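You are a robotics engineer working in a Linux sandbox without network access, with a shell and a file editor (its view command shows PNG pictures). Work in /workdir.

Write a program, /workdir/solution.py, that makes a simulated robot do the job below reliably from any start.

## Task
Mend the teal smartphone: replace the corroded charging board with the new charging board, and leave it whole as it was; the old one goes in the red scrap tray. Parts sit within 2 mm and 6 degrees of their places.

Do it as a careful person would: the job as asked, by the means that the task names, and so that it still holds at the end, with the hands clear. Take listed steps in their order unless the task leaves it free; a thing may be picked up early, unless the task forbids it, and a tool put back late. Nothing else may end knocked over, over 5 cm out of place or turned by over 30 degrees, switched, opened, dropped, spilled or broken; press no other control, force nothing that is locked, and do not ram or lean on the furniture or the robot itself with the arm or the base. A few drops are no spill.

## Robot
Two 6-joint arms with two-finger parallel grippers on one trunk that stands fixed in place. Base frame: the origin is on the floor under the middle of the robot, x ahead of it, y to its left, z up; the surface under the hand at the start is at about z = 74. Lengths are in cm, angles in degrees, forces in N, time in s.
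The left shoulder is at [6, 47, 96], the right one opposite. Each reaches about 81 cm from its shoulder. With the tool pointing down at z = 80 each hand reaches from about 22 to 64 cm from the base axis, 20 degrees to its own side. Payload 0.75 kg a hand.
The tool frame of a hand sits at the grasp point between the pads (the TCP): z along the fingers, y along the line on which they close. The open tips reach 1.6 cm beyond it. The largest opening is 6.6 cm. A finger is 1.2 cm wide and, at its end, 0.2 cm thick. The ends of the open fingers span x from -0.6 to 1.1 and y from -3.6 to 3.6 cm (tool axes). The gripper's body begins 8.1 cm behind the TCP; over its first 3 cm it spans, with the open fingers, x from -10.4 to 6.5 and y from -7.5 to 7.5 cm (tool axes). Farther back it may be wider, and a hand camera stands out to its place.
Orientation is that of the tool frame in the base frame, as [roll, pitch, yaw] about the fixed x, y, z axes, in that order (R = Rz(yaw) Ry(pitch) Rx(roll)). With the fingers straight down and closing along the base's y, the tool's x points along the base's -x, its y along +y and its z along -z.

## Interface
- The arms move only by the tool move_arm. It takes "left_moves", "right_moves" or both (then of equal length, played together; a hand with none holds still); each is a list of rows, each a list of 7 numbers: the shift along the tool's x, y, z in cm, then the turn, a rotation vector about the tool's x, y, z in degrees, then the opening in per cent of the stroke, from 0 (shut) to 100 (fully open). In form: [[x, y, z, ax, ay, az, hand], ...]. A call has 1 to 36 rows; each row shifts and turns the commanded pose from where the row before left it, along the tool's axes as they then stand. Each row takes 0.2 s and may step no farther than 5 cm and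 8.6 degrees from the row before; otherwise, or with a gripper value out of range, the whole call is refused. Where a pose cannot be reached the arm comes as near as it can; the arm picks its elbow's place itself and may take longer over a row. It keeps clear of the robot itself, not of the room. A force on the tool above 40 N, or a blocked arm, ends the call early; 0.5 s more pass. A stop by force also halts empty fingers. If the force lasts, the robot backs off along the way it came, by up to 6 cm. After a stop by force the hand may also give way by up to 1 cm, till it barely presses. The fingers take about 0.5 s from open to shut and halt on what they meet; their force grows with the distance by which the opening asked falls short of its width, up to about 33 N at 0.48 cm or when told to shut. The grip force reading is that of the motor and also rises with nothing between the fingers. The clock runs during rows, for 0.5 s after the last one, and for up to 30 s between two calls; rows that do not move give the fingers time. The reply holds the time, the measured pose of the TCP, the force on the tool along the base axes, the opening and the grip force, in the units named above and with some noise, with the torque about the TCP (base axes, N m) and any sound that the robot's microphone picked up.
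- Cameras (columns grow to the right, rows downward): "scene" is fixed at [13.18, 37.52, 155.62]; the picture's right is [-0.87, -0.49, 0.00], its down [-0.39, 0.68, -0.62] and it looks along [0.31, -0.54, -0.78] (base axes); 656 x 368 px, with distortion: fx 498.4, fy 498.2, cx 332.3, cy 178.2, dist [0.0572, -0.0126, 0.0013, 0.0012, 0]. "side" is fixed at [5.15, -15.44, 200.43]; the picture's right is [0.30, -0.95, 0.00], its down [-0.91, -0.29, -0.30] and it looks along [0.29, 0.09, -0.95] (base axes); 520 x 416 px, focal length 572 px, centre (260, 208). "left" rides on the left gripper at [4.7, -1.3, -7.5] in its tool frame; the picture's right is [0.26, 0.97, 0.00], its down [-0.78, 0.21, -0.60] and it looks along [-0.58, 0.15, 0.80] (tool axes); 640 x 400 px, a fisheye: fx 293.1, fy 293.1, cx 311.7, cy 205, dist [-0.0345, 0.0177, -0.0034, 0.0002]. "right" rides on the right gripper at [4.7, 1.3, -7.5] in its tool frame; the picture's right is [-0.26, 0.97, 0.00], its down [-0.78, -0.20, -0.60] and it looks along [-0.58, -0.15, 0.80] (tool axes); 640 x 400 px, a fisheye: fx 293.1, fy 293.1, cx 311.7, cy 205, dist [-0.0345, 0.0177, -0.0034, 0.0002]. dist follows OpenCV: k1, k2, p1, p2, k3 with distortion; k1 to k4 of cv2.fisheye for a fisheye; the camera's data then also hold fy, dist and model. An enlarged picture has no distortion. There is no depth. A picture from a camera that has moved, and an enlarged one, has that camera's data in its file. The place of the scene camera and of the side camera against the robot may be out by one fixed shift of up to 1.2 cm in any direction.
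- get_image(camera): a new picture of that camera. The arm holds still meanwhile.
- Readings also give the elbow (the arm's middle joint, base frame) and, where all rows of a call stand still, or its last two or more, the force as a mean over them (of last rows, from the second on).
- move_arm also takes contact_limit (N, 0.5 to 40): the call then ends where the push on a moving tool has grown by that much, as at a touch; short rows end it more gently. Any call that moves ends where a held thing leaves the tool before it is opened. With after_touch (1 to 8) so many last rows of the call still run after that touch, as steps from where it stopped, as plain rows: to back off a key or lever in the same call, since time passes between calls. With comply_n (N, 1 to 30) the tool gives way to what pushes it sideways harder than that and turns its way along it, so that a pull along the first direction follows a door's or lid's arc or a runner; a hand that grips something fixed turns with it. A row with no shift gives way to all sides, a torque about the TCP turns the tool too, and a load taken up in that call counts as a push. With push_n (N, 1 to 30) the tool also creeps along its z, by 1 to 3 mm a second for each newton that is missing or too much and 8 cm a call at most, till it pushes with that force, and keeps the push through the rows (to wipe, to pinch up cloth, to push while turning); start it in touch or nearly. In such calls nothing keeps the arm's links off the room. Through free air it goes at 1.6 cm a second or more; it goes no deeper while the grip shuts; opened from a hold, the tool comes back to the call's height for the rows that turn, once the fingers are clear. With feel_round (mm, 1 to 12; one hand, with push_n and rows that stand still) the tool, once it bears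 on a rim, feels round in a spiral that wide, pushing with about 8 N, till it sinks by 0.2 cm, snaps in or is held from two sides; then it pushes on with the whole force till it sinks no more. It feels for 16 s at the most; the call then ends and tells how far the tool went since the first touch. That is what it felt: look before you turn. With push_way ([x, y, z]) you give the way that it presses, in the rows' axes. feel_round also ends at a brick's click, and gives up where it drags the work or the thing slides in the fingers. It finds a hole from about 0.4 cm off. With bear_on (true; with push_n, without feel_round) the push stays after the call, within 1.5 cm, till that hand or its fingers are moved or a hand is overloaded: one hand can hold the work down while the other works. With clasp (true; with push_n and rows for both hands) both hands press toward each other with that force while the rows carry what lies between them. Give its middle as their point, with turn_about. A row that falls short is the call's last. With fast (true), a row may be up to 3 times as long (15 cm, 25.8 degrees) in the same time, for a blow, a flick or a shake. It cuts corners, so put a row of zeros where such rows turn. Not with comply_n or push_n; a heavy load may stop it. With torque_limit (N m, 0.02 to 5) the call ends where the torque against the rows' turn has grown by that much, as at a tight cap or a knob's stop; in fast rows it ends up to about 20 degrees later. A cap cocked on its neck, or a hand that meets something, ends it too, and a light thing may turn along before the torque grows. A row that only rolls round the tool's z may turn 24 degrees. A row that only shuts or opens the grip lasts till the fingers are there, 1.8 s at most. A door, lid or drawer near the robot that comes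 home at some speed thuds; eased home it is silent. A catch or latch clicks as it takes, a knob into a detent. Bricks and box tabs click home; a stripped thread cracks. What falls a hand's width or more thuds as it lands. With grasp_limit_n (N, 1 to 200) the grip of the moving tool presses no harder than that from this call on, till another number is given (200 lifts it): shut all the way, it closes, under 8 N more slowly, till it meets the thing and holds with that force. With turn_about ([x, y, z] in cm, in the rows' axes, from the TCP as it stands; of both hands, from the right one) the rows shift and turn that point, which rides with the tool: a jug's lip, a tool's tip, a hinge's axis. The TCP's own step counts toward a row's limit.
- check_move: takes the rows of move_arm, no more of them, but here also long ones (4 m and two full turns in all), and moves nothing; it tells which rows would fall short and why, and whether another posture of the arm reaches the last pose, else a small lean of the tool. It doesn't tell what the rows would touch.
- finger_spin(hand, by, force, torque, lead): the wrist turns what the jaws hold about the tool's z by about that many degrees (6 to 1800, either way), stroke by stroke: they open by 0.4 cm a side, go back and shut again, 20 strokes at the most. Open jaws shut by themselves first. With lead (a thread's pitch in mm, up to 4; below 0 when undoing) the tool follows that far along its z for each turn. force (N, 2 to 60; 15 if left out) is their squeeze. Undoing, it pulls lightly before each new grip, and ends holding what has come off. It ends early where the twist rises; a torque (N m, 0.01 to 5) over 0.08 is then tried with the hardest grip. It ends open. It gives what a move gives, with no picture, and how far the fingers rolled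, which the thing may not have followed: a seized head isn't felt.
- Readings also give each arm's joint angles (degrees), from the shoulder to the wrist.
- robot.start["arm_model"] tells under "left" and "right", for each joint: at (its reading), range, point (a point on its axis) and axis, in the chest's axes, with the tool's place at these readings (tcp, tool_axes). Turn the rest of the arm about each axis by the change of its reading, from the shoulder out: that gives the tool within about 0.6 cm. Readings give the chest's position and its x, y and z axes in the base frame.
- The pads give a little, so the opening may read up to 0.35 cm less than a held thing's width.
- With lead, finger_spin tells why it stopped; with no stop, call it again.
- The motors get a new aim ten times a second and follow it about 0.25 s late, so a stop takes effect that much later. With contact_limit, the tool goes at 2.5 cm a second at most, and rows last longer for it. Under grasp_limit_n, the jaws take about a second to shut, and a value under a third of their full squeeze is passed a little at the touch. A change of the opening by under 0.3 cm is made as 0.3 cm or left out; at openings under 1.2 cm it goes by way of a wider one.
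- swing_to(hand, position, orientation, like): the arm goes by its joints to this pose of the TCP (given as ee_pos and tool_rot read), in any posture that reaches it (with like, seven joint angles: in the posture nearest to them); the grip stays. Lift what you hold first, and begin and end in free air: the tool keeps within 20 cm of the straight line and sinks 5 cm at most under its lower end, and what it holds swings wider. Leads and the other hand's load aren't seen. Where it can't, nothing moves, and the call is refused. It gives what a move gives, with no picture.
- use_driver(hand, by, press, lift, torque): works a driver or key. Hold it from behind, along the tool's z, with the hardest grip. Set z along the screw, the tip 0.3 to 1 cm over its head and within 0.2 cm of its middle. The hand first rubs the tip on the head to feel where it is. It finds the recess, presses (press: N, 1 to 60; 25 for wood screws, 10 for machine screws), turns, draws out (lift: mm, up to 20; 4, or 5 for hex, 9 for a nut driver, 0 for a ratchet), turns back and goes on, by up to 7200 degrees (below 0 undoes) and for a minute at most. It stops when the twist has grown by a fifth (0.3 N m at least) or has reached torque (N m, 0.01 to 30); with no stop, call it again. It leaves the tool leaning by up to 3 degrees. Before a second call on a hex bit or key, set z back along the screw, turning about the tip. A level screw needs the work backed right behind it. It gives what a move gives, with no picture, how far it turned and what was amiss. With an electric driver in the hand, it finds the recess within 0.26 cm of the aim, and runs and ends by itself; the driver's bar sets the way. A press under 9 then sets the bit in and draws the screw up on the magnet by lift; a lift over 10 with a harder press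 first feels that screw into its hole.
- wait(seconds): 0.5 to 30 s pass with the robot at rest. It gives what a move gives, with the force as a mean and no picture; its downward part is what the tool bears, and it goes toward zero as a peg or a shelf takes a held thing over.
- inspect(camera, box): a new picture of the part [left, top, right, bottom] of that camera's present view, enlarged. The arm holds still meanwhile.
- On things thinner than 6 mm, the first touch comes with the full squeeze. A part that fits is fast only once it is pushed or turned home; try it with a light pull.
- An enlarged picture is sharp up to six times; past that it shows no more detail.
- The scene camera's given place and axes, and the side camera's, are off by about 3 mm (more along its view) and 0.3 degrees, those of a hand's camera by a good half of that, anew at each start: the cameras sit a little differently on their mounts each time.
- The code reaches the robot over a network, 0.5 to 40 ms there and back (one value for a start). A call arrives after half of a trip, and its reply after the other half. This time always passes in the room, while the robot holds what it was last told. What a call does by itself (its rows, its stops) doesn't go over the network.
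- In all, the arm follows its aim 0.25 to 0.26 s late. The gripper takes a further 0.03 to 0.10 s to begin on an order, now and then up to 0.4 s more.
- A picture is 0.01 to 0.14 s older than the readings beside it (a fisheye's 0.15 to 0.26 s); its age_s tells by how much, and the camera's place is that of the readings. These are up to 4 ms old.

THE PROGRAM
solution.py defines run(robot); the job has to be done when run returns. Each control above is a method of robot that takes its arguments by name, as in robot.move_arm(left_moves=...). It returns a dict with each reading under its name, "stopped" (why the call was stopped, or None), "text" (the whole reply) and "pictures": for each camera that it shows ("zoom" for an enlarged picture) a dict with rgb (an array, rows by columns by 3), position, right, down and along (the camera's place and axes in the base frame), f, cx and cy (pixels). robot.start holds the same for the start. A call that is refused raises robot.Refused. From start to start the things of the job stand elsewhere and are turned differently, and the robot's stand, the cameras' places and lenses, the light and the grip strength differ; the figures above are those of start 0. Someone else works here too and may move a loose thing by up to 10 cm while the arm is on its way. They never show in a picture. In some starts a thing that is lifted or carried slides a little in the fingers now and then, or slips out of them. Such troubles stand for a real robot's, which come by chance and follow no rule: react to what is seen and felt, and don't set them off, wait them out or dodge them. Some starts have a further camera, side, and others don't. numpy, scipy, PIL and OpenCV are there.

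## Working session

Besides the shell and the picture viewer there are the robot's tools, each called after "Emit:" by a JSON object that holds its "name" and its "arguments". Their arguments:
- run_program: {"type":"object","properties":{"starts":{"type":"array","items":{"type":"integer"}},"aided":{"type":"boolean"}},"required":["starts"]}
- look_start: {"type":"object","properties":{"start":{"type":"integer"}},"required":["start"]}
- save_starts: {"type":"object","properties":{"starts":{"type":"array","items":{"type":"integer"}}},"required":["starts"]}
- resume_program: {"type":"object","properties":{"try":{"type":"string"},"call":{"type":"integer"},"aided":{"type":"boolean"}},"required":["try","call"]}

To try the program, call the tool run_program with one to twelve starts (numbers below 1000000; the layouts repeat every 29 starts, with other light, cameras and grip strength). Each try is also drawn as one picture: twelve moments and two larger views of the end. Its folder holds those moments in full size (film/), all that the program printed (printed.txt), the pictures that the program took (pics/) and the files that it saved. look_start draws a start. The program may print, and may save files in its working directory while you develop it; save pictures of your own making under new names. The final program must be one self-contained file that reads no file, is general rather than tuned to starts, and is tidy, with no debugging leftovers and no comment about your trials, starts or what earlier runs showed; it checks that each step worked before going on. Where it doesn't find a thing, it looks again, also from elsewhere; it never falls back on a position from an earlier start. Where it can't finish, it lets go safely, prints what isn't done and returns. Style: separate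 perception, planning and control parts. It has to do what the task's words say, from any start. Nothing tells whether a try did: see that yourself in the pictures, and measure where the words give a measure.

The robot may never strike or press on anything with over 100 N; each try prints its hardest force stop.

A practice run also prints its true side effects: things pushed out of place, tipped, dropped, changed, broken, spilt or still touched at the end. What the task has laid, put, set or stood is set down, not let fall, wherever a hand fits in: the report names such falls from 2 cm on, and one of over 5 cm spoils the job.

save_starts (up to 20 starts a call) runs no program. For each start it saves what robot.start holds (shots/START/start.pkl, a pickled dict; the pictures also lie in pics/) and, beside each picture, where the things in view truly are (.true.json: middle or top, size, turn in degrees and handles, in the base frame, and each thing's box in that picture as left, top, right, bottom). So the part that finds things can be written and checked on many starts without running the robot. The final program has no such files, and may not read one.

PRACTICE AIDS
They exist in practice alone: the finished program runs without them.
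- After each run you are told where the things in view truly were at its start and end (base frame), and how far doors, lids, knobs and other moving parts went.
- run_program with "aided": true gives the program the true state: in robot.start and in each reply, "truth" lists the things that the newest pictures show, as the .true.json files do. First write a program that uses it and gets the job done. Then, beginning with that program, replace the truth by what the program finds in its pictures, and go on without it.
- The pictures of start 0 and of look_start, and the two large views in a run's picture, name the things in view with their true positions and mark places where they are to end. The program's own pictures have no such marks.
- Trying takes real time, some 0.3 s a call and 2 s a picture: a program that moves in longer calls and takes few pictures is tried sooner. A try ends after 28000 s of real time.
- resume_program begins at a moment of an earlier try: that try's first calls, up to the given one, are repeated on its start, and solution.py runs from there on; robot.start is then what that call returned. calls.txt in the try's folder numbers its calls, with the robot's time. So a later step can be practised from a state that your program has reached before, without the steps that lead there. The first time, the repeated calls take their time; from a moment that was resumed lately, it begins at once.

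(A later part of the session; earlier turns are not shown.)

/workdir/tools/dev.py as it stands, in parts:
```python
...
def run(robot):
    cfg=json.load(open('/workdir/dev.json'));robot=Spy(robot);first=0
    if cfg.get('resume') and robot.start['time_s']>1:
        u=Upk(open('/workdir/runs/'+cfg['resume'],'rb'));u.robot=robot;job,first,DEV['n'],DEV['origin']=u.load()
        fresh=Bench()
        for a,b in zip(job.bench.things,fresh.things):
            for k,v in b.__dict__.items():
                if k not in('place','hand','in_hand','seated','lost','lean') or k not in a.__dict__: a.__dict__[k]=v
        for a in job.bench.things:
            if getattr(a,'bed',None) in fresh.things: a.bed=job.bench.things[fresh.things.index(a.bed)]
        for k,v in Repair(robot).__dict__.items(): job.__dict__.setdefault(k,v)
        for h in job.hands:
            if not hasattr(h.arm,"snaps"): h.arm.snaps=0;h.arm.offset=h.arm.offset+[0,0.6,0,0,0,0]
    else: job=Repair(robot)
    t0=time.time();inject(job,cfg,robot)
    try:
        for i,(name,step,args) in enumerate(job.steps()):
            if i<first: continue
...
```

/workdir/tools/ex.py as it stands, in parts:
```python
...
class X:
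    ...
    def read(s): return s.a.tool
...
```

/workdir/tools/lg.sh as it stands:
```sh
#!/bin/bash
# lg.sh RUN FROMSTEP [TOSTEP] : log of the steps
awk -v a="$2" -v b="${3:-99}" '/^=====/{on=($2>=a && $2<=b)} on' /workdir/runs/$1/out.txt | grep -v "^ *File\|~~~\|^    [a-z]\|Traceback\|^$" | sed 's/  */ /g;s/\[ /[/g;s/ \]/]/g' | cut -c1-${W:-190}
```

```bash
cd /workdir && cat src/a_base.py src/c_models.py src/g_arm.py src/h_hand.py
```

```text
"""Mend the teal smartphone: swap its corroded charging board for the new one.

The file has four parts: shapes (what things look like), perception (where they are),
control (moving the soft arms) and planning (the steps of the repair and their checks).
Lengths are in cm and angles in degrees.  Poses are 4 x 4 matrices.
"""
import itertools

import cv2
import numpy as np
from scipy.ndimage import maximum_filter1d
from scipy.spatial import ConvexHull, Delaunay
from scipy.spatial.transform import Rotation


class Trouble(Exception):
    """A step could not be done."""


def turn(vector):
    return Rotation.from_rotvec(vector, degrees=True).as_matrix()


def turn_of(matrix):
    return Rotation.from_matrix(matrix).as_rotvec(degrees=True)


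def pose(position=(0, 0, 0), rotation=None, yaw=0.0):
    result = np.eye(4)
    result[:3, :3] = turn([0, 0, yaw]) if rotation is None else rotation
    result[:3, 3] = position
    return result


def inverse(p):
    return pose(-p[:3, :3].T @ p[:3, 3], p[:3, :3].T)


def apply(p, points):
    return np.asarray(points, float) @ p[:3, :3].T + p[:3, 3]


def nudge(step):
    """The pose for a small step: three shifts, then a rotation vector."""
    return pose(step[:3], turn(step[3:]))


def rigid(p):
    """The same pose, rid of the rounding errors that would grow from one correction to the next."""
    return nudge(step_of(p))


def step_of(p):
    return np.r_[p[:3, 3], turn_of(p[:3, :3])]


def yaw_of(p):
    return float(np.degrees(np.arctan2(p[1, 0], p[0, 0])))


def tilt_of(p):
    return float(np.degrees(np.arccos(np.clip(p[2, 2], -1, 1))))


def best_of(entries):
    """Of some (score, thing) pairs the one with the highest score."""
    return max(entries, key=lambda entry: entry[0], default=(0.0, None))


def wrap(angle, period=360.0):
    return (angle + period / 2) % period - period / 2


BENCH, PEDESTAL = -1.4, -0.6
BENCH_GREY = np.array([140.0, 138.0, 135.0])
ORANGE, TEAL, STEEL, BLACK = (175, 82, 28), (35, 100, 100), (150, 150, 150), (25, 25, 25)
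DARK, SLATE, BLUE, AMBER, COPPER = (40, 40, 43), (52, 52, 54), (20, 50, 115), (130, 90, 10), (135, 75, 22)
PAD_GREY, STOP_GREY, WHITE, FINGER_GREY = (88, 84, 78), (95, 95, 97), (180, 175, 170), (35, 33, 32)
GOLD, PAD_BLUE, GROOVE, RED = (130, 90, 25), (116, 133, 150), (48, 60, 75), (125, 22, 22)

HOLDER = Body(
    [box(-8.2, 8.2, -4.39, 4.39, -1.4, 0, ORANGE, radius=0.58)]
    + [disc(x, y, 0.29, 0, 0.1, (120, 118, 115)) for x in (-7.42, 7.42) for y in (-3.61, 3.61)]
    + [box(x - 0.6, x + 0.6, y - 0.2, y + 0.2, 0, 0.44, STOP_GREY, side=(45, 45, 45))
       for x in (-4.6, 4.6) for y in (-3.24, 3.24)]
    + [box(x - 0.4, x + 0.4, -1.8, 1.8, 0, 0.44, STOP_GREY, side=(45, 45, 45)) for x in (-6.85, 6.85)])
COVER = Body([box(-6.3, 6.3, -2.9, 2.9, 0.46, 1.38, TEAL, radius=0.78, side=(40, 70, 70), gloss=1.0),
              disc(4.97, 1.55, 0.7, 1.38, 1.42, BLACK), box(4.67, 5.29, 0.09, 0.5, 1.38, 1.39, WHITE)])
FRAME = Body([box(-6.2, 6.2, -2.8, 2.8, 0, 0.3, (30, 30, 32), radius=0.68, sharp=False)]
             + wall(12.6, 5.8, 0.78, 0.15, 0, 0.5, DARK, side=BLACK)
             + [box(2.25, 5.92, -2.6, 2.6, 0.3, 0.47, BLUE, radius=0.4), box(4.1, 5.61, -2.2, 0.2, 0.47, 0.7, STEEL),
                box(2.4, 3.3, 1.1, 2.3, 0.47, 0.65, BLACK), box(4.3, 5.6, 0.91, 2.19, 0.47, 1.13, BLACK),
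                disc(4.97, 1.55, 0.47, 1.13, 1.14, STEEL), disc(4.97, 1.55, 0.36, 1.13, 1.145, BLACK),
                box(-3.7, 1.9, -0.15, 2.2, 0.3, 0.4, PAD_GREY), box(-3.7, 1.9, -2.2, -1.45, 0.3, 0.4, PAD_GREY)])
COIL = Body([box(-2.8, 1.2, -2.5, 2.5, 0.6, 1.15, SLATE), disc(-0.8, 0, 1.845, 1.15, 1.16, COPPER),
             disc(-0.8, 0, 0.8, 1.15, 1.165, SLATE)])
BATTERY = Body([box(-3.7, 1.9, -2.2, 2.2, 0.4, 0.9, WHITE), box(1.45, 1.86, -2.16, 2.16, 0.9, 0.91, BLACK)])
GUARD = Body([box(-5.85, -4.15, -1.55, 0.45, 0.8, 1.2, (120, 120, 120), side=(110, 110, 110))]
             + [disc(-5, y, 0.12, 1.2, 1.205, BLACK) for y in (-1.25, 0.15)], faint=True)
SPEAKER = Body([box(-5.7, -4.3, 0.8, 2.3, 0.45, 1.14, BLACK),
                box(-5.45, -4.55, 1.05, 2.05, 1.14, 1.15, (120, 120, 120))])
CABLE = Body([box(-4.0, 2.1, -1.4, -0.2, 0.3, 0.38, AMBER)]
             + [solid for x in (-4.55, 2.65) for solid in (box(x - 0.35, x + 0.35, -1.5, -0.1, 0.5, 0.8, AMBER),
                                                           box(x - 0.24, x + 0.24, -1.4, -0.2, 0.78, 0.81, STOP_GREY))]
             + [box(x - 0.15, x + 0.15, -1.4, -0.2, 0.45, 0.55, AMBER, sharp=False) for x in (-4.05, 2.15)])
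PAD = Body([box(-7.2, -2.8, -3.8, 3.8, -0.8, -0.6, PAD_BLUE, radius=0.4),
            box(-6.0, -4.0, -1.75, 1.75, -0.6, 0.3, PAD_BLUE)])
MAT = Body([box(-8.4, 8.4, -6.2, 6.2, -1.4, -1.2, PAD_BLUE, radius=0.5),
            box(-7.85, 7.85, -5.6, 5.6, -1.2, -0.35, GROOVE, side=GROOVE, sharp=False)]
           + [box(x - 0.17, x + 0.17, -5.6, 5.6, -0.35, -0.3, PAD_BLUE) for x in np.arange(-11, 12) * 0.7])
TRAY = Body([box(-6.0, 6.0, -4.25, 4.25, -1.4, -1.0, RED, radius=0.7, sharp=False)]
            + wall(12.5, 9.0, 0.9, 0.3, -1.4, 0.8, RED, side=RED))


def board(colour, shell):
    socket = [(-5.865, -5.725, 0.775, 2.325), (-4.275, -4.135, 0.775, 2.325),
              (-5.725, -4.275, 0.635, 0.775), (-5.725, -4.275, 2.325, 2.465)]
    return Body([box(-5.9, -4.1, -2.5, 2.5, 0.3, 0.45, colour), box(-5.79, -4.52, -2.39, -1.66, 0.45, 0.78, BLACK),
                 box(-5.9, -5.18, -0.44, 0.44, 0.45, 0.74, shell, radius=0.1),
                 box(-4.8, -4.3, -1.4, -0.2, 0.44, 0.46, GOLD)]
                + [box(*piece, 0.45, 0.55, BLACK) for piece in socket])


def finger(sign):
    """One finger in the tool frame, with the gripping edge of its tip at y = 0."""
    blade = np.array([(0.89, 0, 1.6), (0.89, 0.18, 1.6), (-0.1, 0, 1.57), (-0.1, 0.18, 1.57),
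                      (1.88, 0.53, -3.4), (1.88, 2.41, -3.4), (-1.88, 0.5, -3.4), (-1.88, 2.41, -3.4)]) * [1, sign, 1]
    edges = [(blade[a], blade[b]) for a, b in ((0, 1), (0, 2), (1, 5), (2, 6), (0, 4))]
    profile = [(1.9 + 1.1 * np.cos(a), -5.3 + 1.1 * np.sin(a)) for a in np.radians(range(0, 360, 30))]
    profile += [(1.9, -3.4), (-1.9, -3.4), (-2.6, -5.5), (-2.6, -8.0), (2.6, -8.0)]
    knuckle = np.array([(x, sign * y, z) for x, z in profile for y in (0.55, 3.0)])
    return Body([Solid(blade, FINGER_GREY, edges, FINGER_GREY), Solid(knuckle, FINGER_GREY, (), FINGER_GREY)], 0.04)


PHONE_IN_HOLDER = Body(HOLDER.solids + FRAME.solids[:21] + COVER.solids)
OLD_BOARD, NEW_BOARD = board((50, 58, 30), (110, 85, 65)), board(BLUE, STEEL)
FINGERS = {sign: finger(sign) for sign in (-1, 1)}


class Arm:
    """One soft arm.  Its joints stick within a band about their aim, so each aim is led by that band."""

    BAND, WIDENING = np.array([0.17, 1.19, 0.3, 0.08, 0.24, 0.12]), np.array([0, 0.012, -0.011, 0, 0, 0])
    SAG, SAGGING = np.array([0, -0.6, 0, 0, 0, 0]), np.array([0, -0.025, 0, 0, 0, 0])
    TOLERANCE = np.array([0.03, 0.03, 0.08, 0.8, 0.8, 0.5])
    RELUCTANCE = np.array([3.0, 2.0, 1.5, 0.4, 0.5, 0.3])

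    def __init__(self, robot, side):
        self.robot, self.side, self.chain = robot, side, Chain(robot.start, side)
        self.opening, self.offset, self.snaps = 100.0, np.zeros(6), 0
        self.note(robot.start)
        self.aim = self.tool.copy()

    def note(self, reply):
        """Take over the readings of a reply."""
        side = self.side
        rotation = Rotation.from_euler("xyz", reply[side + "_tool_rot"], degrees=True).as_matrix()
        self.tool = pose(reply[side + "_ee_pos"], rotation)
        self.joints = self.chain.solve(self.tool, np.array(reply[side + "_joint angles"])[Chain.LIVE])
        self.gap, self.force = reply[side + "_finger_gap"], np.array(reply[side + "_force"])
        self.stopped = reply.get("stopped")
        heard = " ".join(line for line in reply.get("text", "").split("\n") if line.startswith("heard"))
        self.snaps += heard.count("snap") + heard.count("click") - heard.count("pop")

    def send(self, aims, rest=0, **options):
        """Run through these joint aims, one row for each."""
        rows = []
        for joints in aims:
            target = self.chain.forward(joints)[0]
            step = step_of(inverse(self.aim) @ target)
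            for left in range(int(max(np.linalg.norm(step[:3]) / 4.5, np.linalg.norm(step[3:]) / 8) + 1), 0, -1):
                step = (step_of(inverse(self.aim) @ target) / left).round(2)
                self.aim = self.aim @ nudge(step)
                rows.append([*map(float, step), self.opening])
        rows += [[0.0] * 6 + [self.opening]] * rest
        for first in range(0, len(rows), 36):
            reply = self.robot.move_arm(**{self.side + "_moves": rows[first:first + 36]}, **options)
            self.note(reply)
            if self.stopped:
                self.aim = self.tool.copy()
                return
            if "out of reach" in reply["text"]:
                self.stopped = "stopped short of a pose out of its reach"
                self.aim = self.chain.forward(self.joints + self.lead(self.joints, np.sign(aims[-1] - self.joints)))[0]
                return

    def lead(self, joints, way):
        """How far the aims must lie beyond the joints to move them a given way; that grows with the arm's reach."""
        reach = np.linalg.norm((apply(self.chain.forward(joints)[0], self.chain.wrist) - self.chain.shoulder)[:2])
        return self.offset + self.SAG + self.SAGGING * (reach - 44) + (self.BAND + self.WIDENING * (reach - 44)) * way

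    def follow(self, path, rest=0, learn=0.5, **options):
        """Move through a list of joint positions."""
        ways = np.tanh(np.diff([self.joints, *path], axis=0) / 0.06)
        self.send([joints + self.lead(joints, way) for joints, way in zip(path, ways)], rest, **options)
        if not self.stopped:
            self.offset = np.clip(self.offset + learn * np.clip(path[-1] - self.joints, -0.8, 0.8), -1.5, 1.5)

    def line(self, goal, pace):
        """Joint positions along the straight way to a tool pose."""
        joints, end = self.joints, self.chain.posture(goal)
        count = int(max(np.linalg.norm(miss(goal, self.tool)[:3]) / pace, np.abs(end - joints)[3:].max() / 7.5) + 1)
        path = []
        for share in np.arange(1, count + 1) / count:
            between = self.chain.forward(self.joints + share * (end - self.joints))[0]
            between[:3, 3] = self.tool[:3, 3] + share * (goal[:3, 3] - self.tool[:3, 3])
            joints = self.chain.solve(between, joints)
            path.append(joints)
        return path

    def stand_aside(self):
        """Go to a pose high on the arm's own side, out of the way of the other arm and of the cameras."""
        self.opening = 100.0
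        self.follow(self.line(pose(self.chain.shoulder * [1, 0.8, 1] + [30, 0, 0], attitude()), 4.0), rest=2)

    def near(self, goal, point):
        """Joints close to the present ones that put a point of the tool where it is at the goal pose."""
        joints = self.joints.copy()
        for _ in range(3):
            tool, jacobian = self.chain.forward(joints)
            jacobian[:3] += np.radians(np.cross(jacobian[3:].T, tool[:3, :3] @ point)).T
            error = miss(goal @ pose(point), tool @ pose(point))
            joints += np.linalg.lstsq(np.r_[jacobian / self.TOLERANCE[:, None], np.diag(self.RELUCTANCE)],
                                      np.r_[error / self.TOLERANCE, self.RELUCTANCE * (self.joints - joints)],
                                      rcond=None)[0]
        return joints


TIP = pose([0.4, 0, 1.59])
STROKE = 6.6
OPEN_FINGERS = [(FINGERS[sign], pose([0, sign * STROKE / 2, 0])) for sign in (-1, 1)]
SINK, BEAR = np.array([0, 1, 0, 0, 0, 0]), np.array([0, 1, 0.35, 0, 0, 0])


def attitude(yaw=0.0, lean=0.0):
    """Fingers down and closing across the given heading, with their tips leaning toward it."""
    return turn([0, 0, yaw]) @ turn([0, -lean, 0]) @ np.diag([-1.0, 1.0, -1.0])


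def raised(place, height):
    return pose([0, 0, height]) @ place


class Hand:
    """An arm with its fingers and its camera.  It is steered by the pose of its finger tips in the holder's frame."""

    def __init__(self, arm, holder):
        self.robot, self.side, self.arm = arm.robot, arm.side, arm
        self.lens = View(arm.robot.start["pictures"][arm.side])
        self.mount, self.base = inverse(arm.chain.tool) @ self.lens.pose, inverse(holder)
        self.shift, self.skew = np.zeros(3), np.eye(3)
        self.oriented, self.clarity, self.squeeze = False, 0.55, 200

    @property
    def tip(self):
        read = self.base @ self.arm.tool @ TIP
        return pose(read[:3, 3] + self.shift, self.skew @ read[:3, :3])

    @property
    def camera(self):
        return self.tip @ inverse(TIP) @ self.mount

    @property
    def lowest(self):
        """The height of the lower corner of the finger tips."""
        return self.tip[2, 3] - 0.5 * abs(self.tip[2, 0])

    def fingers(self):
        return [(FINGERS[sign], self.tip @ inverse(TIP) @ pose([0, sign * self.arm.gap / 2, 0])) for sign in (-1, 1)]

    def tool_for(self, tip):
        return inverse(self.base) @ pose(tip[:3, 3] - self.shift, self.skew.T @ tip[:3, :3]) @ inverse(TIP)

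    def correct(self, motion):
        """Take into account that the fixed things appear moved by this much."""
        true, tip = inverse(motion) @ self.tip, self.tip
        self.shift = self.shift + true[:3, 3] - tip[:3, 3]
        self.skew = turn(turn_of(true[:3, :3] @ tip[:3, :3].T @ self.skew))

    def distance(self, point):
        """How far a point is from the shoulder, on the level."""
        return np.linalg.norm((point - apply(self.base, self.arm.chain.shoulder))[:2])

    def stretch(self, tip):
        """How far the arm has to reach for a pose; infinite if it would meet the trunk or a joint's end."""
        chain, tool = self.arm.chain, self.tool_for(tip)
        stretch = chain.stretch(tool)
        if stretch > 60 or chain.room(tool) < 0:
            return stretch if stretch > 60 else np.inf
        joints = chain.posture(tool)
        return stretch if ((joints > chain.range[:, 0] + 4) & (joints < chain.range[:, 1] - 4)).all() else np.inf

    def look(self, points=None, least=110):
        """A picture, enlarged so that it holds these points if any are given."""
        self.arm.note(self.robot.wait(seconds=0.5))
        if points is None:
            view = View(self.robot.get_image(camera=self.side)["pictures"][self.side])
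        else:
            view = enlarge(self.robot, self.side, self.lens, apply(inverse(self.camera), points), least)
        view.pose = self.camera
        return view

    def calibrate(self):
        """Find how the camera sits on the hand from a picture of the open fingers, if that is the clearest so far."""
        view = self.look(np.concatenate([apply(place, body.corners[:4]) for body, place in self.fingers()]), 280)
        result = fit(view, self.fingers(), [], [], self.tip, [0.4, 0.4, 0.4, 0.2, 0.2, 0.2], reach=0.6)
        log("calibrate", result.support, step_of(inverse(self.tip) @ result.motion @ self.tip)[:3])  # DEV
        if result.support > self.clarity:
            self.mount, self.clarity = inverse(result.motion @ self.tip @ inverse(TIP)) @ self.camera, result.support

    def check(self):
        if self.arm.stopped:
            raise Trouble(f"the {self.side} arm {self.arm.stopped}")

    def grip(self, opening, squeeze=200):
        self.arm.opening = float(np.clip(100 * opening / STROKE, 0, 100))
        self.arm.send([], rest=2, **({} if squeeze == self.squeeze else {"grasp_limit_n": squeeze}))
        self.squeeze = squeeze

    def go(self, tip, pace=3.0, **options):
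        self.arm.follow(self.arm.line(self.tool_for(tip), pace), **options)
        self.check()

    def rise(self, height, pace=1.0, **options):
        self.go(raised(self.tip, height), pace, **{"learn": 0.0, **options})

    def travel(self, tip, floor):
        """Go to a pose in free air, no lower than the floor on the way, and come to rest for a picture."""
        far, pace = np.linalg.norm((tip - self.tip)[:2, 3]) > 1.5, 3.0 if self.arm.opening else 2.0
        if far and self.tip[2, 3] < floor - 0.4:
            self.rise(floor - self.tip[2, 3])
        if far and tip[2, 3] < floor - 0.3:
            self.go(raised(tip, floor - tip[2, 3]), pace)
            self.go(tip, pace=1.0, rest=1)
        else:
            self.go(tip, pace, rest=2)

    def step(self, tip, point=(0, 0, 0), **options):
        """One small move that puts a point, given in the frame of the tips, where it is at this pose."""
        joints = self.arm.near(self.tool_for(tip), apply(TIP, point))
        self.arm.follow([(joints + self.arm.joints) / 2, joints], **options)
        self.check()

    def touch(self):
        """Sink till something bears the hand.  Only the shoulder is moved, so the tips do not slide once in touch."""
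        arm = self.arm
        for _ in range(5):
            joints, level = arm.joints, self.tip[2, 3]
            drop_per_degree = -arm.chain.forward(joints)[1][2] @ SINK
            arm.follow([joints + angle * SINK for angle in (0.33, 0.66, 1.0)], learn=0.0)
            self.check()
            if (arm.joints - joints) @ SINK < 0.4 or level - self.tip[2, 3] < 0.3 * drop_per_degree:
                return
        raise Trouble(f"the {self.side} hand feels nothing under it")

    def slide(self, shift):
        """Move along what the hand rests on, bearing on it with a few newtons."""
        path = self.arm.line(self.tool_for(pose(shift) @ self.tip), 0.5)
        self.arm.follow([joints + 0.8 * SINK for joints in path], rest=1, learn=0.0)
        self.check()

    def ease(self):
        """Take the weight off what the hand rests on, so that the fingers can slide on it."""
        arm, level = self.arm, self.tip[2, 3]
        for share in (0.4, 0.0):
            arm.send([arm.joints + arm.lead(arm.joints, -share * SINK)], rest=1)
            self.check()
            if self.tip[2, 3] < level + 0.1:
                return
            self.touch()

    def relax(self):
        """Let no joint pull hard, so that the hand neither creeps nor springs while the fingers move."""
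        arm = self.arm
        arm.offset[0] = 0.0
        pull = arm.chain.solve(arm.aim, arm.joints) - arm.joints - arm.lead(arm.joints, 0.0)
        arm.send([arm.joints + arm.lead(arm.joints, 0.4 * np.clip(pull / arm.BAND, -1, 1))])
        self.check()

    def bear(self, force):
        """Push ever harder on what the hand rests on, till it snaps or the force is reached."""
        arm, snaps = self.arm, self.arm.snaps
        start = arm.joints + arm.lead(arm.joints, SINK)
        for angle in np.arange(1.5, 6.0, 0.6):
            arm.send([start + angle * BEAR], rest=2)
            log("bear", angle, self)  # DEV
            if arm.stopped or arm.snaps > snaps or arm.force[2] > force:
                break

    def settle(self, tip, points, across, upright, tries=4):
        """Step toward a pose till the readings put these points within the given distances of their goals."""
        for _ in range(tries):
            self.step(tip, np.mean(points, 0), rest=1)
            errors = apply(self.tip, points) - apply(tip, points)
            if np.linalg.norm(errors[:, :2], axis=1).max() < across and abs(errors[:, 2].mean()) < upright:
                break
```

```bash
cd /workdir && cat src/d_vision.py && cat runs/047_start2025/out.txt | cut -c1-170 | tail -50
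```

```text
# ----------------------------------------------------------------------------- perception

class View:
    """A picture with its lens.  Points are given in the camera's own frame."""

    def __init__(self, picture):
        self.rgb = picture["rgb"]
        self.height, self.width = self.rgb.shape[:2]
        self.focal = np.array([picture["f"], picture.get("fy", picture["f"])], float)
        self.centre = np.array([picture["cx"], picture["cy"]], float) - 0.5
        self.model, self.dist = picture.get("model"), picture.get("dist")
        axes = np.c_[picture["right"], picture["down"], picture["along"]]
        self.pose = pose(picture["position"], Rotation.from_matrix(axes).as_matrix())
        self.smooth = cv2.GaussianBlur(self.rgb.astype(np.float32), (0, 0), 0.8)

    def bend(self, flat):
        k, r2 = self.dist, (flat ** 2).sum(-1, keepdims=True)
        x, y = flat[..., :1], flat[..., 1:]
        skew = np.concatenate([2 * k[2] * x * y + k[3] * (r2 + 2 * x * x),
                               k[2] * (r2 + 2 * y * y) + 2 * k[3] * x * y], -1)
        return flat * (1 + r2 * (k[0] + r2 * (k[1] + r2 * k[4]))) + skew

    def stretch(self, angle):
        k, a2 = self.dist, angle ** 2
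        return 1 + a2 * (k[0] + a2 * (k[1] + a2 * (k[2] + a2 * k[3])))

    def project(self, points):
        if self.model == "fisheye":
            radius = np.linalg.norm(points[..., :2], axis=-1, keepdims=True) + 1e-12
            angle = np.arctan2(radius, points[..., 2:])
            flat = points[..., :2] / radius * angle * self.stretch(angle)
        else:
            flat = points[..., :2] / np.maximum(points[..., 2:], 1e-3)
            if self.model:
                flat = self.bend(np.clip(flat, -1.5, 1.5))
        return flat * self.focal + self.centre

    def rays(self, pixels):
        flat = (pixels - self.centre) / self.focal
        if self.model == "fisheye":
            angle = radius = np.linalg.norm(flat, axis=-1, keepdims=True) + 1e-12
            for _ in range(5):
                angle = radius / self.stretch(angle)
            return np.concatenate([flat / radius * np.sin(angle), np.cos(angle)], -1)
        ideal = flat
        for _ in range(5 if self.model else 0):
            ideal = ideal + flat - self.bend(ideal)
        rays = np.concatenate([ideal, np.ones_like(ideal[..., :1])], -1)
        return rays / np.linalg.norm(rays, axis=-1, keepdims=True)

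    def holds(self, pixels, margin=3):
        inside = (pixels > margin).all(-1) & (pixels < [self.width - 1 - margin, self.height - 1 - margin]).all(-1)
        if self.model == "fisheye":
            inside &= np.linalg.norm((pixels - self.centre) / self.focal, axis=-1) < 1.0
        return inside

    def sample(self, pixels):
        grid = pixels.astype(np.float32).reshape(len(pixels), -1, 2)
        values = cv2.remap(self.smooth, grid[..., 0], grid[..., 1], cv2.INTER_LINEAR, borderMode=cv2.BORDER_REPLICATE)
        return values.reshape(*pixels.shape[:-1], 3)


def enlarge(robot, camera, lens, points, least):
    """A new, enlarged picture of a square that holds these points, given in the camera's frame, as far as it can."""
    pixels = np.clip(lens.project(points), 0, [lens.width, lens.height])
    half = np.clip(np.ptp(pixels, axis=0).max() / 2 + 8, least / 2, lens.height / 2)
    middle = np.clip((pixels.min(0) + pixels.max(0)) / 2, half, [lens.width - half, lens.height - half])
    square = [int(v) for v in np.r_[middle - half, middle + half]]
    return View(robot.inspect(camera=camera, box=square)["pictures"]["zoom"])


def cast(scene, rays, ground=BENCH_GREY):
    """Depth, colour and index of the body that each camera ray meets first in a list of (body, pose)."""
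    depth, which = np.full(len(rays), np.inf), np.full(len(rays), -1)
    colour = np.tile(np.array(ground, float), (len(rays), 1))
    for index, (body, place) in enumerate(scene):
        back = inverse(place)
        d, c = body.cast(back[:3, 3], rays @ back[:3, :3].T)
        nearer = d < depth
        depth[nearer], colour[nearer], which[nearer] = d[nearer], c[nearer], index
    return depth, colour, which


def tone(colour):
    return np.log(colour + 18.0)


def unshaded(tones, share):
    """Tones with only a share of their brightness left, so that shadows and glare count for less than colour."""
    return tones - (1 - share) * tones.mean(-1, keepdims=True)


class Edges:
    """The visible edge points of some bodies in one view, with the edge strength across each of them."""

    STRIDE = 0.5

    def __init__(self, view, scene, targets, frame, reach, limit=900, vague=()):
        self.view = view
        points = np.concatenate([apply(scene[i][1], scene[i][0].points) for i in targets])
        tangents = np.concatenate([scene[i][0].tangents @ scene[i][1][:3, :3].T for i in targets])
        pixels = view.project(points)
        keep = np.flatnonzero(view.holds(pixels, 5) & (points[:, 2] > 1))
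        keep = keep[np.random.default_rng(0).permutation(len(keep))[:10 * limit]]
        keep = keep[in_sight(np.eye(4), scene, points[keep])][:2 * limit]
        points, tangents, pixels = points[keep], tangents[keep], pixels[keep]
        self.index = keep  # DEV
        along = view.project(points + 0.01 * tangents) - pixels
        normals = along[:, ::-1] * [1, -1] / (np.linalg.norm(along, axis=1, keepdims=True) + 1e-12)
        probes = pixels[None] + np.array([-1.3, 1.3, -5.0, 5.0])[:, None, None] * normals[None]
        _, colour, which = cast(scene, view.rays(probes.reshape(-1, 2)))
        colour, which = colour.reshape(4, -1, 3), which.reshape(4, -1)
        distance = np.linalg.norm(points, axis=1)
        contrast = tone(colour[1]) - tone(colour[0])
        keep = np.flatnonzero(~np.isin(which, vague).any(0) & (np.linalg.norm(contrast, axis=1) > 0.55))[:limit]
        self.points = apply(inverse(frame), points[keep])
        self.index = self.index[keep]  # DEV
        self.pixels, self.normals = pixels[keep], normals[keep]
        self.scale = view.focal[0] / np.median(distance[keep]) if len(keep) else 1.0
        self.count = len(keep)
        self.span = int(np.ceil((reach * self.scale + 2) / self.STRIDE))
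        if self.count:
            self.measure(contrast[keep])

    def measure(self, contrast):
        steps = np.arange(-self.span - 3, self.span + 4) * self.STRIDE
        sideways = self.normals[:, None, ::-1] * [1, -1]
        line = self.pixels[:, None] + steps[None, :, None] * self.normals[:, None]
        values = sum(self.view.sample(line + k * sideways) for k in (-1.5, 0, 1.5)) / 3
        size = np.linalg.norm(contrast, axis=1)[:, None]
        way = (contrast / size)[:, None]
        change = tone(values[:, 6:]) - tone(values[:, :-6])
        match = (change * way).sum(2)
        stray = np.linalg.norm(change - match[..., None] * way, axis=2)
        self.strength = np.tanh(np.maximum(match - 0.6 * stray, 0) / (0.45 * np.minimum(size, 1.6)))
        self.slope = ((values[:, 5:-1] - values[:, 1:-5]) * np.sign(way)).sum(2)

    def shifts(self, frame):
        """How far each point has moved across its edge, in pixels, with the bodies at this pose."""
        return ((self.view.project(apply(frame, self.points)) - self.pixels) * self.normals).sum(1)

    def jacobian(self, frame):
        base = self.shifts(frame)
        return base, np.stack([(self.shifts(frame @ nudge(d * 1e-3)) - base) * 1e3 for d in np.eye(6)], 1)

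    def nearest(self, shifts, window):
        """For each point the best edge near its present shift: its place in pixels, and its strength."""
        rows = np.arange(self.count)
        steps = np.arange(-self.span, self.span + 1) * self.STRIDE
        weighted = self.strength * np.exp(-0.5 * ((steps - shifts[:, None]) / window) ** 2)
        index = np.clip(weighted.argmax(1), 1, 2 * self.span - 1)
        strength = self.strength[rows, index]
        for _ in range(3):
            around = np.stack([self.slope[rows, index + k] for k in (0, -1, 1)])
            index = np.clip(index + np.array([0, -1, 1])[around.argmax(0)], 1, 2 * self.span - 1)
        a, b, c = (self.slope[rows, index + k] for k in (-1, 0, 1))
        fine = np.clip(0.5 * (a - c) / np.minimum(a - 2 * b + c, -1e-6), -0.6, 0.6)
        return steps[index] + fine * self.STRIDE, strength


class Fit:
    """The motion that brings some bodies to where a view shows them, and the share of their edges found there."""

    def __init__(self, motion, support=0.0, count=0):
        self.motion, self.support, self.count = motion, support, count


def sweep(edges, frame, reach, twist, depth):
    """The best shift and turn in the frame's own plane, and shift along the line of sight, out of a grid."""
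    cell = max(reach / 10, 1.0 / edges.scale)
    line = np.arange(-int(reach / cell), int(reach / cell) + 1) * cell
    grid = np.stack(np.meshgrid(line, line), -1).reshape(-1, 2)
    radius, distance = np.linalg.norm(edges.points[:, :2], axis=1).max(), np.linalg.norm(frame[:3, 3])
    turns = int(min(8, np.radians(twist) * radius / cell + 0.5))
    layers = int(min(2, depth / distance * radius / cell + 0.5))
    rows = np.arange(min(edges.count, 300))
    strength = maximum_filter1d(edges.strength[rows], max(1, int(cell * edges.scale / edges.STRIDE)), axis=1)
    moved = grid @ edges.jacobian(frame)[1][rows, :2].T
    best, best_score = frame, -1.0
    for layer in np.arange(-layers, layers + 1) / max(layers, 1):
        for share in np.arange(-turns, turns + 1) / max(turns, 1):
            lifted = pose(frame[:3, 3] * layer * depth / distance) @ frame
            shifts = edges.shifts(lifted @ pose(yaw=share * twist))[rows] + moved
            index = np.clip((shifts / edges.STRIDE + edges.span + 0.5).astype(int), 0, 2 * edges.span)
            score = strength[rows, index].sum(1)
            score *= 1 - 0.08 * (grid ** 2).sum(1) / reach ** 2 - 0.04 * share ** 2 - 0.03 * layer ** 2
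            if score.max() > best_score:
                best, best_score = lifted @ pose([*grid[score.argmax()], 0], yaw=share * twist), score.max()
    return best


def polish(edges, frame, prior, spread, windows):
    """Robust least squares on the edge distances, with the pose held to its prior by the given spread."""
    stiffness = np.diag(1.0 / np.asarray(spread, float) ** 2)
    for window in windows:
        shifts, jacobian = edges.jacobian(frame)
        places, strength = edges.nearest(shifts, window)
        misses = places - shifts
        weights = strength * np.exp(-0.5 * (misses / window) ** 2) * (strength > 0.2) / (4.0 * window) ** 2
        normal = stiffness + jacobian.T @ (jacobian * weights[:, None])
        pull = jacobian.T @ (weights * misses) - stiffness @ step_of(inverse(prior) @ frame)
        frame = frame @ nudge(np.linalg.solve(normal, pull))
    return frame, float(np.mean((np.abs(misses) < max(1.5, 0.025 * edges.scale)) & (strength > 0.3)))


def fit(view, movers, others, vague, pivot, spread, reach=0.3, twist=0.0):
    """Match some bodies to a view.  All bodies come as (body, pose), in the frame in which the view has its pose.

    The others and the vague ones hide what lies behind them, and no edge next to a vague one is used.
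    The spread (three shifts, three turns) says how far the movers may be off, along and about the pivot's axes.
    """
    camera = inverse(view.pose)
    prior = frame = camera @ pivot
    still = [(body, camera @ place) for body, place in [*others, *vague]]
    unsure = len(movers) + len(others) + np.arange(len(vague))
    depth, stages = min(spread[2], reach), []
    while reach > 0.22:
        stages.append((reach, twist, depth))
        reach, twist, depth = reach / 4, twist / 4, depth / 2
    for reach, twist, depth in [*stages, (0.12, 0, 0), (0.04, 0, 0)]:
        scene = [(body, frame @ inverse(pivot) @ place) for body, place in movers] + still
        edges = Edges(view, scene, range(len(movers)), frame, 1.6 * reach + 0.05 * twist, vague=unsure)
        if edges.count < 8:
            return Fit(np.eye(4))
        if reach > 0.22:
            frame = sweep(edges, frame, reach, twist, depth)
        widest = max(1.5, (0.15 if reach > 0.22 else 0.3) * reach * edges.scale)
        frame, support = polish(edges, frame, prior, spread, np.geomspace(widest, max(1.0, widest / 3), 5))
    return Fit(rigid(view.pose @ frame @ inverse(pivot)), support, edges.count)


def from_above(view, height, middle, radius, cell):
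    """The tones of a square on a level plane, as a view shows them, and where it shows them."""
    line = np.arange(-int(radius / cell), int(radius / cell) + 1) * cell
    grid = np.stack([*np.meshgrid(middle[0] + line, middle[1] + line), np.full((len(line),) * 2, height)], -1)
    points = apply(inverse(view.pose), grid)
    pixels = view.project(points)
    seen = view.holds(pixels) & (points[..., 2] > 0.4 * np.linalg.norm(points, axis=-1))
    return tone(view.sample(pixels)), seen


def likely_places(view, body, lift, middle, radius, count=4, yaws=None, ground=BENCH_GREY, share=1.0):
    """Level poses, the likeliest first, at which a body raised by lift looks like a patch of the view.

    The patch takes in a rim in the ground's colour; with no ground given, only the marks on the body count.
    """
    size = body.high[:2] - body.low[:2]
    cell = max(0.1, np.sqrt(size.prod()) / 28)
    rim, ground = (-1, BENCH_GREY) if ground is None else (3, ground)
    x, y = (np.arange(-n, n + 1) * cell for n in (size / 2 / cell + rim).astype(int))
    rays = np.stack([*np.meshgrid(x, y), np.full((len(y), len(x)), -500.0)], -1).reshape(-1, 3)
    rays /= np.linalg.norm(rays, axis=1, keepdims=True)
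    colours = cast([(body, pose(-body.middle - [0, 0, 500]))], rays, ground)[1].reshape(len(y), len(x), 3)
    pattern = cv2.GaussianBlur(tone(colours).astype(np.float32), (0, 0), 0.8)
    pattern = unshaded(pattern - pattern.mean((0, 1)), share)
    height = 0.75 * body.high[2] + 0.25 * body.low[2] + lift
    tones, seen = from_above(view, height, middle, 1.42 * radius + size.max() / 2, cell)
    if not seen.any():
        return []
    tones[~seen] = np.median(tones[seen], 0)
    tones = cv2.GaussianBlur(unshaded(tones, share), (0, 0), 0.6)
    centre, found = (len(tones) - 1) / 2, []
    step = 10 if size.max() < 6 else 6
    for yaw in np.arange(0, 360, step) if yaws is None else yaws:
        turned = cv2.warpAffine(tones, cv2.getRotationMatrix2D((centre, centre), float(yaw), 1), tones.shape[:2],
                                borderMode=cv2.BORDER_REPLICATE)
        spread = (cv2.blur(turned ** 2, (len(x), len(y))) - cv2.blur(turned, (len(x), len(y))) ** 2).sum(2)
        match = sum(cv2.filter2D(turned[..., k], -1, pattern[..., k]) for k in range(3)) / (len(x) * len(y))
        score = 2 * match / (spread + pattern.var((0, 1)).sum())
        for row, column in np.argwhere((score == cv2.dilate(score, np.ones((9, 9)))) & (score > 0.2)):
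            offset = turn([0, 0, yaw])[:2, :2] @ (np.array([column, row]) - centre) * cell
            if np.abs(offset).max() < radius:
                found.append((score[row, column], middle[:2] + offset, yaw))
    places = []
    for _, spot, yaw in sorted(found, key=lambda entry: -entry[0]):
        if len(places) < count and all(np.linalg.norm(spot - other) > 0.4 * size.min() or abs(wrap(yaw - turned)) > 50
                                       for other, turned in places):
            places.append((spot, yaw))
    return [pose([*spot, lift], yaw=yaw) @ pose([*-body.middle[:2], 0]) for spot, yaw in places]


def likeness(view, body, place, others=(), vague=(), margin=None):
    """How well the colours on and round a body agree with a view, beyond what the other bodies explain; 1 at most.

    For a body that is as grey as the bench, the marks on it may count alone.
    """
    if margin is None:
        margins = [max(0.3, 0.2 * (body.high - body.low)[:2].min())] + [-0.12] * body.faint
        return max(likeness(view, body, place, others, vague, margin) for margin in margins)
    x, y = (np.linspace(body.low[k] - margin, body.high[k] + margin, 70) for k in (0, 1))
    camera = inverse(view.pose)
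    grid = np.stack([*np.meshgrid(x, y), np.full((70, 70), body.high[2])], -1).reshape(-1, 3)
    pixels = view.project(apply(camera @ place, grid))
    scene, rays = [(b, camera @ p) for b, p in [(body, place), *others, *vague]], view.rays(pixels)
    _, colours, which = cast(scene, rays)
    seen = view.holds(pixels) & (which <= len(others))
    if (seen & (which == 0)).sum() < 400:
        return 0.0
    shown, drawn, bare = tone(view.sample(pixels))[seen], tone(colours[seen]), tone(cast(scene[1:], rays[seen])[1])

    def agreement(tones, share):
        a, b = unshaded(tones - tones.mean(0), share), unshaded(shown - shown.mean(0), share)
        return max(float(2 * (a * b).sum() / ((a ** 2).sum() + (b ** 2).sum())), 0.0)

    return max((agreement(drawn, share) - agreement(bare, share)) / (1 - 0.7 * agreement(bare, share))
               for share in (0.5, 0.15))


def half_turned(body, place):
    return place @ pose(body.middle, yaw=180) @ pose(-body.middle)


def bare_bench(view, middle, radius, cell):
    """Which cells of a square about the holder this view shows as empty bench top."""
    tones, seen = from_above(view, BENCH, middle, radius, cell)
    tones = cv2.GaussianBlur(tones, (0, 0), 1.0)
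    steep = np.sqrt(sum((np.gradient(tones, cell, axis=k) ** 2).sum(2) for k in (0, 1)))
    colourless = np.ptp(tones - np.median(tones[seen], 0), axis=2) < 0.25 if seen.any() else seen
    count, labels = cv2.connectedComponents((seen & colourless & (steep < 0.12)).astype(np.uint8), connectivity=4)
    line = (np.arange(len(tones)) - len(tones) // 2) * cell
    outside = np.maximum(np.abs(line + middle[0])[None] - HOLDER.high[0],
                         np.abs(line + middle[1])[:, None] - HOLDER.high[1])
    ring = (outside > 0) & (outside < 6) & (labels > 0)
    free = np.zeros(seen.shape, bool)
    if ring.sum() * cell ** 2 > 10:
        brightness = tones[ring].sum(1)
        usual = np.median(tones[ring][brightness >= np.median(brightness)], 0)
        for label in np.flatnonzero(np.bincount(labels.ravel())[1:] * cell ** 2 > 15) + 1:
            difference = np.median(tones[labels == label], 0) - usual
            if np.ptp(difference) < 0.08 and abs(difference.mean()) < 0.3:
                free |= labels == label
    return free


def marks_on_bench(view, scene, middle, radius, cell=0.1):
    """The points of a square of the bench top that a view shows past the scene, and which of them look unlike it."""
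    tones, seen = from_above(view, BENCH, middle, radius, cell)
    line = (np.arange(len(tones)) - len(tones) // 2) * cell
    points = np.stack([*np.meshgrid(middle[0] + line, middle[1] + line), np.full(seen.shape, BENCH)], -1)
    seen &= cv2.erode(in_sight(view.pose, scene, points.reshape(-1, 3)).reshape(seen.shape).astype(np.uint8),
                      np.ones((13, 13))) > 0
    if seen.sum() < 100:
        return np.zeros((0, 3)), np.zeros(0, bool)
    difference = tones[seen] - np.percentile(tones[seen], 60, axis=0)
    steep = np.hypot(*np.gradient(cv2.GaussianBlur(tones.mean(2), (0, 0), 1.0), cell))[seen]
    return points[seen], (np.ptp(difference, axis=1) > 0.2) | (steep > 1.7)


def in_sight(camera, scene, points):
    """Which points no body of the scene hides from a camera at this pose."""
    rays = points - camera[:3, 3]
    distance = np.linalg.norm(rays, axis=1)
    depth = cast([(body, pose(-camera[:3, 3]) @ place) for body, place in scene], rays / distance[:, None])[0]
    return depth > distance - 0.01


def meeting_point(sights):
    """The point nearest to some lines of sight, each given by a camera's position and a point seen from there."""
    ways = [(point - origin) / np.linalg.norm(point - origin) for origin, point in sights]
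    across = [np.eye(3) - np.outer(way, way) for way in ways]
    return np.linalg.solve(sum(across), sum(matrix @ point for matrix, (_, point) in zip(across, sights)))


def find_holder(pictures):
    """The holder's pose in the base frame, and the fixed cameras' views in the holder's frame."""
    body, found = PHONE_IN_HOLDER, []
    for name, picture in pictures.items():
        view, fixed, best = View(picture), name not in ("left", "right"), (0.0, None)
        slack = 0.5 if fixed else 3.0
        for place in likely_places(view, body, 75.4, np.array([42.0, 0.0]), 30, count=2):
            result = fit(view, [(body, place)], [], [], place, [1.5, 1.5, 0.6 * slack, slack, slack, 5], 2.0, 5)
            for option in (result.motion @ place, half_turned(body, result.motion @ place)):
                score = likeness(view, body, option) * result.support
                if score > best[0]:
                    best = score, option
        if best[0] > 0.15:
            found.append((best[0] + 0.5 * fixed, best[1], view if fixed else None))
    if not found:
        raise Trouble("the phone in its holder is not to be seen")
    holder = max(found, key=lambda entry: entry[0])[1]
    views = []
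    for _, place, view in found:
        if view and np.linalg.norm((place - holder)[:3, 3]) < 3:
            view.pose = inverse(pose(place[:3, 3], yaw=yaw_of(holder))) @ view.pose
            views.append(view)
    return pose(holder[:3, 3], yaw=yaw_of(holder)), views


299 pick corroded board 0.68 [-0.04 -0.01 -0.66] | l tip [-4.87 -2.04  1.3 ] F [ 5. -7. -3.] gap 1.47 off [-1.4  0.3]
303 pick corroded board 0.0 [-0.01  0.06 -0.02] | l tip [-4.9  -1.97  0.66] F [ 1. -4.  4.] gap 1.47 off [0.3 0.2]
304 relaxed [ 0.04  0.11 -0.05]
305 grip 15 0 0.77 [ 0.02  0.01 -0.09] | l tip [-4.93 -2.02  0.73] F [-4.  4.  1.] gap 0.62 off [-0.4  0.4]
306   !! ['heard: pop'] None
306 lift 0.45 [-0.03  0.04  0.2 ]
307 lift 1.0 [-0.01  0.01  0.82]
309     fit#13 FRAME r0.1 0.07/159 [ 0.   -0.02  0.  ] [ 0. -0.  0.] 0.0s
309 frame stays 0.07 159
310 back [-0.01 -0.05  0.23] | l tip [-4.94 -2.07  0.96] F [-13.  23.   8.] gap 0.62 off [0.5 0.5]
313 squared [-0.04  0.02  0.08] 0.28 | l tip [-4.96 -2.    0.81] F [ 11. -17.  -4.] gap 0.62 off [-1.8  0.7]
314 lift 0.45 [-0.04  0.04  0.12]
315 lift 1.0 [-0.07  0.03  0.84]
317     fit#15 FRAME r0.1 0.04/127 [ 0.   -0.02 -0.  ] [0. 0. 0.] 0.0s
317 frame stays 0.04 127
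318 back [-0.14  0.04  0.22] | l tip [-5.06 -1.98  0.95] F [-11.  19.   6.] gap 0.62 off [ 0.8 -0.2]
321 squared [-0.12  0.05  0.03] 3.44 | l tip [-5.05 -1.97  0.76] F [ 0.  3. -4.] gap 0.62 off [-1.   0.3]
322 lift 0.45 [-0.11 -0.    0.45]
323 lift 1.0 [-0.21  0.17  0.68]
325     fit#17 FRAME r0.1 0.13/124 [ 0.01 -0.01  0.  ] [0. 0. 0.] 0.0s
325 frame stays 0.13 124
326 back [-0.15  0.    0.26] | l tip [-5.08 -2.02  0.99] F [-12.  20.   9.] gap 0.62 off [ 0.9 -0.3]
329 squared [-0.06  0.13  0.17] -3.59 | l tip [-4.99 -1.89  0.9 ] F [ 10. -16.   6.] gap 0.62 off [-0.8  0.6]
330 lift 0.45 [-0.19 -0.07  0.2 ]
331 lift 1.0 [-0.14 -0.12  0.9 ]
333     fit#19 FRAME r0.1 0.42/118 [0.02 0.03 0.  ] [-0. -0.  0.] 0.0s
333 frame stays 0.42 118
334 back [-0.15 -0.08  0.15] | l tip [-5.08 -2.1   0.88] F [-13.  25.   8.] gap 0.62 off [ 1.1 -0.4]
335 TROUBLE the corroded board sticks in the frame
339     fit#22 HOLDER r0.1 0.06/573 [ 0.    0.   -0.01] [ 0.   0.2 -0. ] 0.0s
343     fit#27 HOLDER r0.1 0.16/482 [ 0.  0. -0.] [ 0.   0.1 -0.1] 0.0s
343     fit#29 OLD_BOARD r0.1 0.36/183 [ 0.04 -0.01 -0.01] [-0.1  0.  -0.3] 0.0s
343     fit#30 OLD_BOARD r0.1 0.60/184 [ 0.12  0.04 -0.17] [ 0.2  0.6 -0.9] 0.0s
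343 pick corroded board 0.68 [ 0.07 -0.15 -0.96] | l tip [-4.95 -2.46  1.52] F [-5. 10. -2.] gap 1.52 off [-1.   0.5]
346     fit#33 HOLDER r0.1 0.16/480 [-0.    0.01  0.  ] [ 0.1  0.1 -0.1] 0.0s
346     fit#36 OLD_BOARD r0.1 0.51/35 [-0.02  0.01 -0.04] [ 0.4 -0.1 -0.1] 0.0s
346 pick corroded board 0.68 [-0.06 -0.02 -0.7 ] | l tip [-4.84 -2.34  1.25] F [-7. 11.  4.] gap 1.52 off [ 0.4 -0. ]
350     fit#38 HOLDER r0.1 0.20/473 [-0.  0.  0.] [ 0. -0. -0.] 0.0s
350     fit#40 OLD_BOARD r0.1 0.59/147 [ 0.02  0.   -0.01] [-0.  -0.  -0.2] 0.0s
350 pick corroded board 0.0 [-0.01 -0.07 -0.03] | l tip [-4.9  -2.4   0.58] F [-9. 16.  3.] gap 1.52 off [ 0.3 -0.1]
351 relaxed [ 0.   -0.02 -0.07]
352 grip 15 0 0.77 [-0.03  0.   -0.17] | l tip [-4.87 -2.32  0.71] F [-12.  21.   0.] gap 0.62 off [-0.5  0.5]
353 lift 0.45 [ 0.06 -0.06  0.53]
354 lift 1.0 [0.01 0.06 0.9 ]
362 set corroded board -0.26 | l tip [ 4.81 11.07 -0.53] F [-7.  7. 10.] gap 0.62 off [1.2 0.4]
368     fit#43 OLD_BOARD r0.7 0.37/367 [ 0.06 -0.31  0.06] [-0.4 -0.   1.4] 0.1s
368 resembles corroded board 0.62
368 lies corroded board [ 4.94 12.76 -0.89] 0.9 3.56
   T new -5.8,12.5,-0.1 y0 t0 z-0.3 | frame 0,0.4,0.8 y1 t4 z0.0 | cover -13.4,14.9,-0.9 y92 t0 z-1.4 | tray 4.7,13.9,-0.3 y0 t0 z-1.4 | old 4.6,13.5,-0.8 y2 t0 z-1.0
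END call 368 real 126
```

```bash
cd /workdir && ls runs/047_start2025 && tail -3 runs/047_start2025/calls.txt | cut -c1-200 && head -3 runs/047_start2025/calls.txt | cut -c1-200 && cat tools/mk.sh tools/final.sh tools/sub.py && W=150 tools/lg.sh 046_start2025 195 300 | head -70
```

```text
calls.txt
dev.pkl
film
film.png
out.txt
pics
printed.txt
s7.pkl
s8.pkl
solution.py
366 433.7 s move_arm
367 434.7 s wait
368 434.7 s inspect
1 2.4 s move_arm
2 4.3 s move_arm
3 4.3 s get_image
#!/bin/bash
cat src/[a-y]_*.py tools/dev.py $1 > solution.py
#!/bin/bash
cd /workdir; cat src/[a-z]_*.py | grep -v "# DEV" > ${1:-solution.py}
def sub(f,a,b):
    s=open('/workdir/src/'+f).read(); assert s.count(a)==1,(f,s.count(a),a); open('/workdir/src/'+f,'w').write(s.replace(a,b))
def between(f,a,b,new):
    s=open('/workdir/src/'+f).read(); i=s.index(a); j=s.index(b,i+1) if b else len(s); open('/workdir/src/'+f,'w').write(s[:i]+new+s[j:])
```

```bash
cd /workdir && grep -n "=====" runs/046_start2025/out.txt | head -12; awk '/===== 4/,/===== 5/' runs/046_start2025/out.txt | cut -c1-170 | head -40; awk '/===== 3/,/===== 4/' runs/046_start2025/out.txt | cut -c1-170 | head -40
```

```text
1:===== 0 look over the bench call 0 real 0 cpu 0
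12:===== 1 take out the back cover call 11 real 79 cpu 14
46:===== 2 take out the charging coil call 87 real 229 cpu 23
61:===== 3 take out the connector guard call 127 real 298 cpu 25
75:===== 4 take out the loudspeaker call 159 real 357 cpu 27
88:===== 5 take out the battery call 189 real 398 cpu 28
103:===== 6 take out the link cable call 227 real 450 cpu 30
128:===== 7 put the corroded board in the scrap tray call 289 real 587 cpu 46
===== 4 take out the loudspeaker call 159 real 357 cpu 27
167 pick loudspeaker 0.77 [-0.    0.07 -0.56] | l tip [-5.02  1.58  1.34] F [-2.  3.  4.] gap 2.08 off [0.3 0.5]
170 pick loudspeaker 0.0 [-0.    0.06  0.  ] | l tip [-5.03  1.58  0.78] F [-1.  3.  6.] gap 2.08 off [0.4 0.4]
171 relaxed [-0.01  0.06 -0.01]
172 grip 0 0 0.6 [-0.03  0.02 -0.07] | l tip [-4.99  1.54  0.85] F [ 3. -4.  1.] gap 1.39 off [-0.3  0.3]
173 lift 0.45 [-0.08  0.03  0.35]
174 lift 1.0 [-0.04  0.    1.03]
174 spot loudspeaker [-19.     9.75  -1.05] 0.0 1
178 spot check loudspeaker 665 0 0
183 set loudspeaker -0.15 | l tip [-18.97   9.89  -1.15] F [-1.  4. 16.] gap 1.38 off [1.7 0.2]
189 resembles loudspeaker 0.82
189 lies loudspeaker [-18.98   9.96  -1.08] 0.86 0.02
   T cable -0.9,-0.8,0.6 y0 t1 z0.3 | spk -19,9.9,-1 y0 t0 z-1.4 | old -5,0,0.5 y5 t5 z0.2
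===== 5 take out the battery call 189 real 398 cpu 28
===== 3 take out the connector guard call 127 real 298 cpu 25
137 pick connector guard 0.73 [-0.04  0.04 -0.84] | l tip [-4.96 -0.65  1.77] F [ 3. -6.  3.] gap 2.26 off [0.2 0.2]
140 pick connector guard 0.0 [-0.06  0.08  0.01] | l tip [-4.92 -0.67  0.91] F [ 3. -5.  7.] gap 2.26 off [0.6 0.4]
141 relaxed [-0.07  0.09  0.  ]
142 grip 5 0 0.6 [-0.04 -0.    0.  ] | l tip [-5.   -0.65  0.92] F [ 10. -13.   3.] gap 1.58 off [-0.1 -0. ]
143   !! ['heard: pop'] None
143 lift 0.45 [-0.07  0.05  0.33]
144 lift 1.0 [-0.01  0.01  0.87]
144 spot connector guard [-7.75 20.   -1.2 ] 90.0 1
148 spot check connector guard 925 0 4989
153 set connector guard -0.24 | l tip [-7.98 20.24 -1.52] F [-6.  5. 15.] gap 1.58 off [1.6 0.1]
159 resembles connector guard 0.74
159 lies connector guard [-8.07 20.36 -1.12] 90.04 0.01
   T guard -8,20.3,-1.2 y89 t0 z-1.4
===== 4 take out the loudspeaker call 159 real 357 cpu 27
```

```bash
cd /workdir && python3 - <<'E'
s=open('tools/dev.py').read()
s=s.replace("""        for a in job.bench.things:
            if getattr(a,'bed'""","""        if not hasattr(job.bench,'mat'): job.bench.mat=fresh.mat;job.bench.things.append(fresh.mat)
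        for a in job.bench.things:
            if getattr(a,'bed'""")
open('tools/dev.py','w').write(s)
E
echo '{"resume":"047_start2025/s8.pkl"}' > dev.json && tools/mk.sh && python3 -c "import solution"
```

```text
(no output)
```

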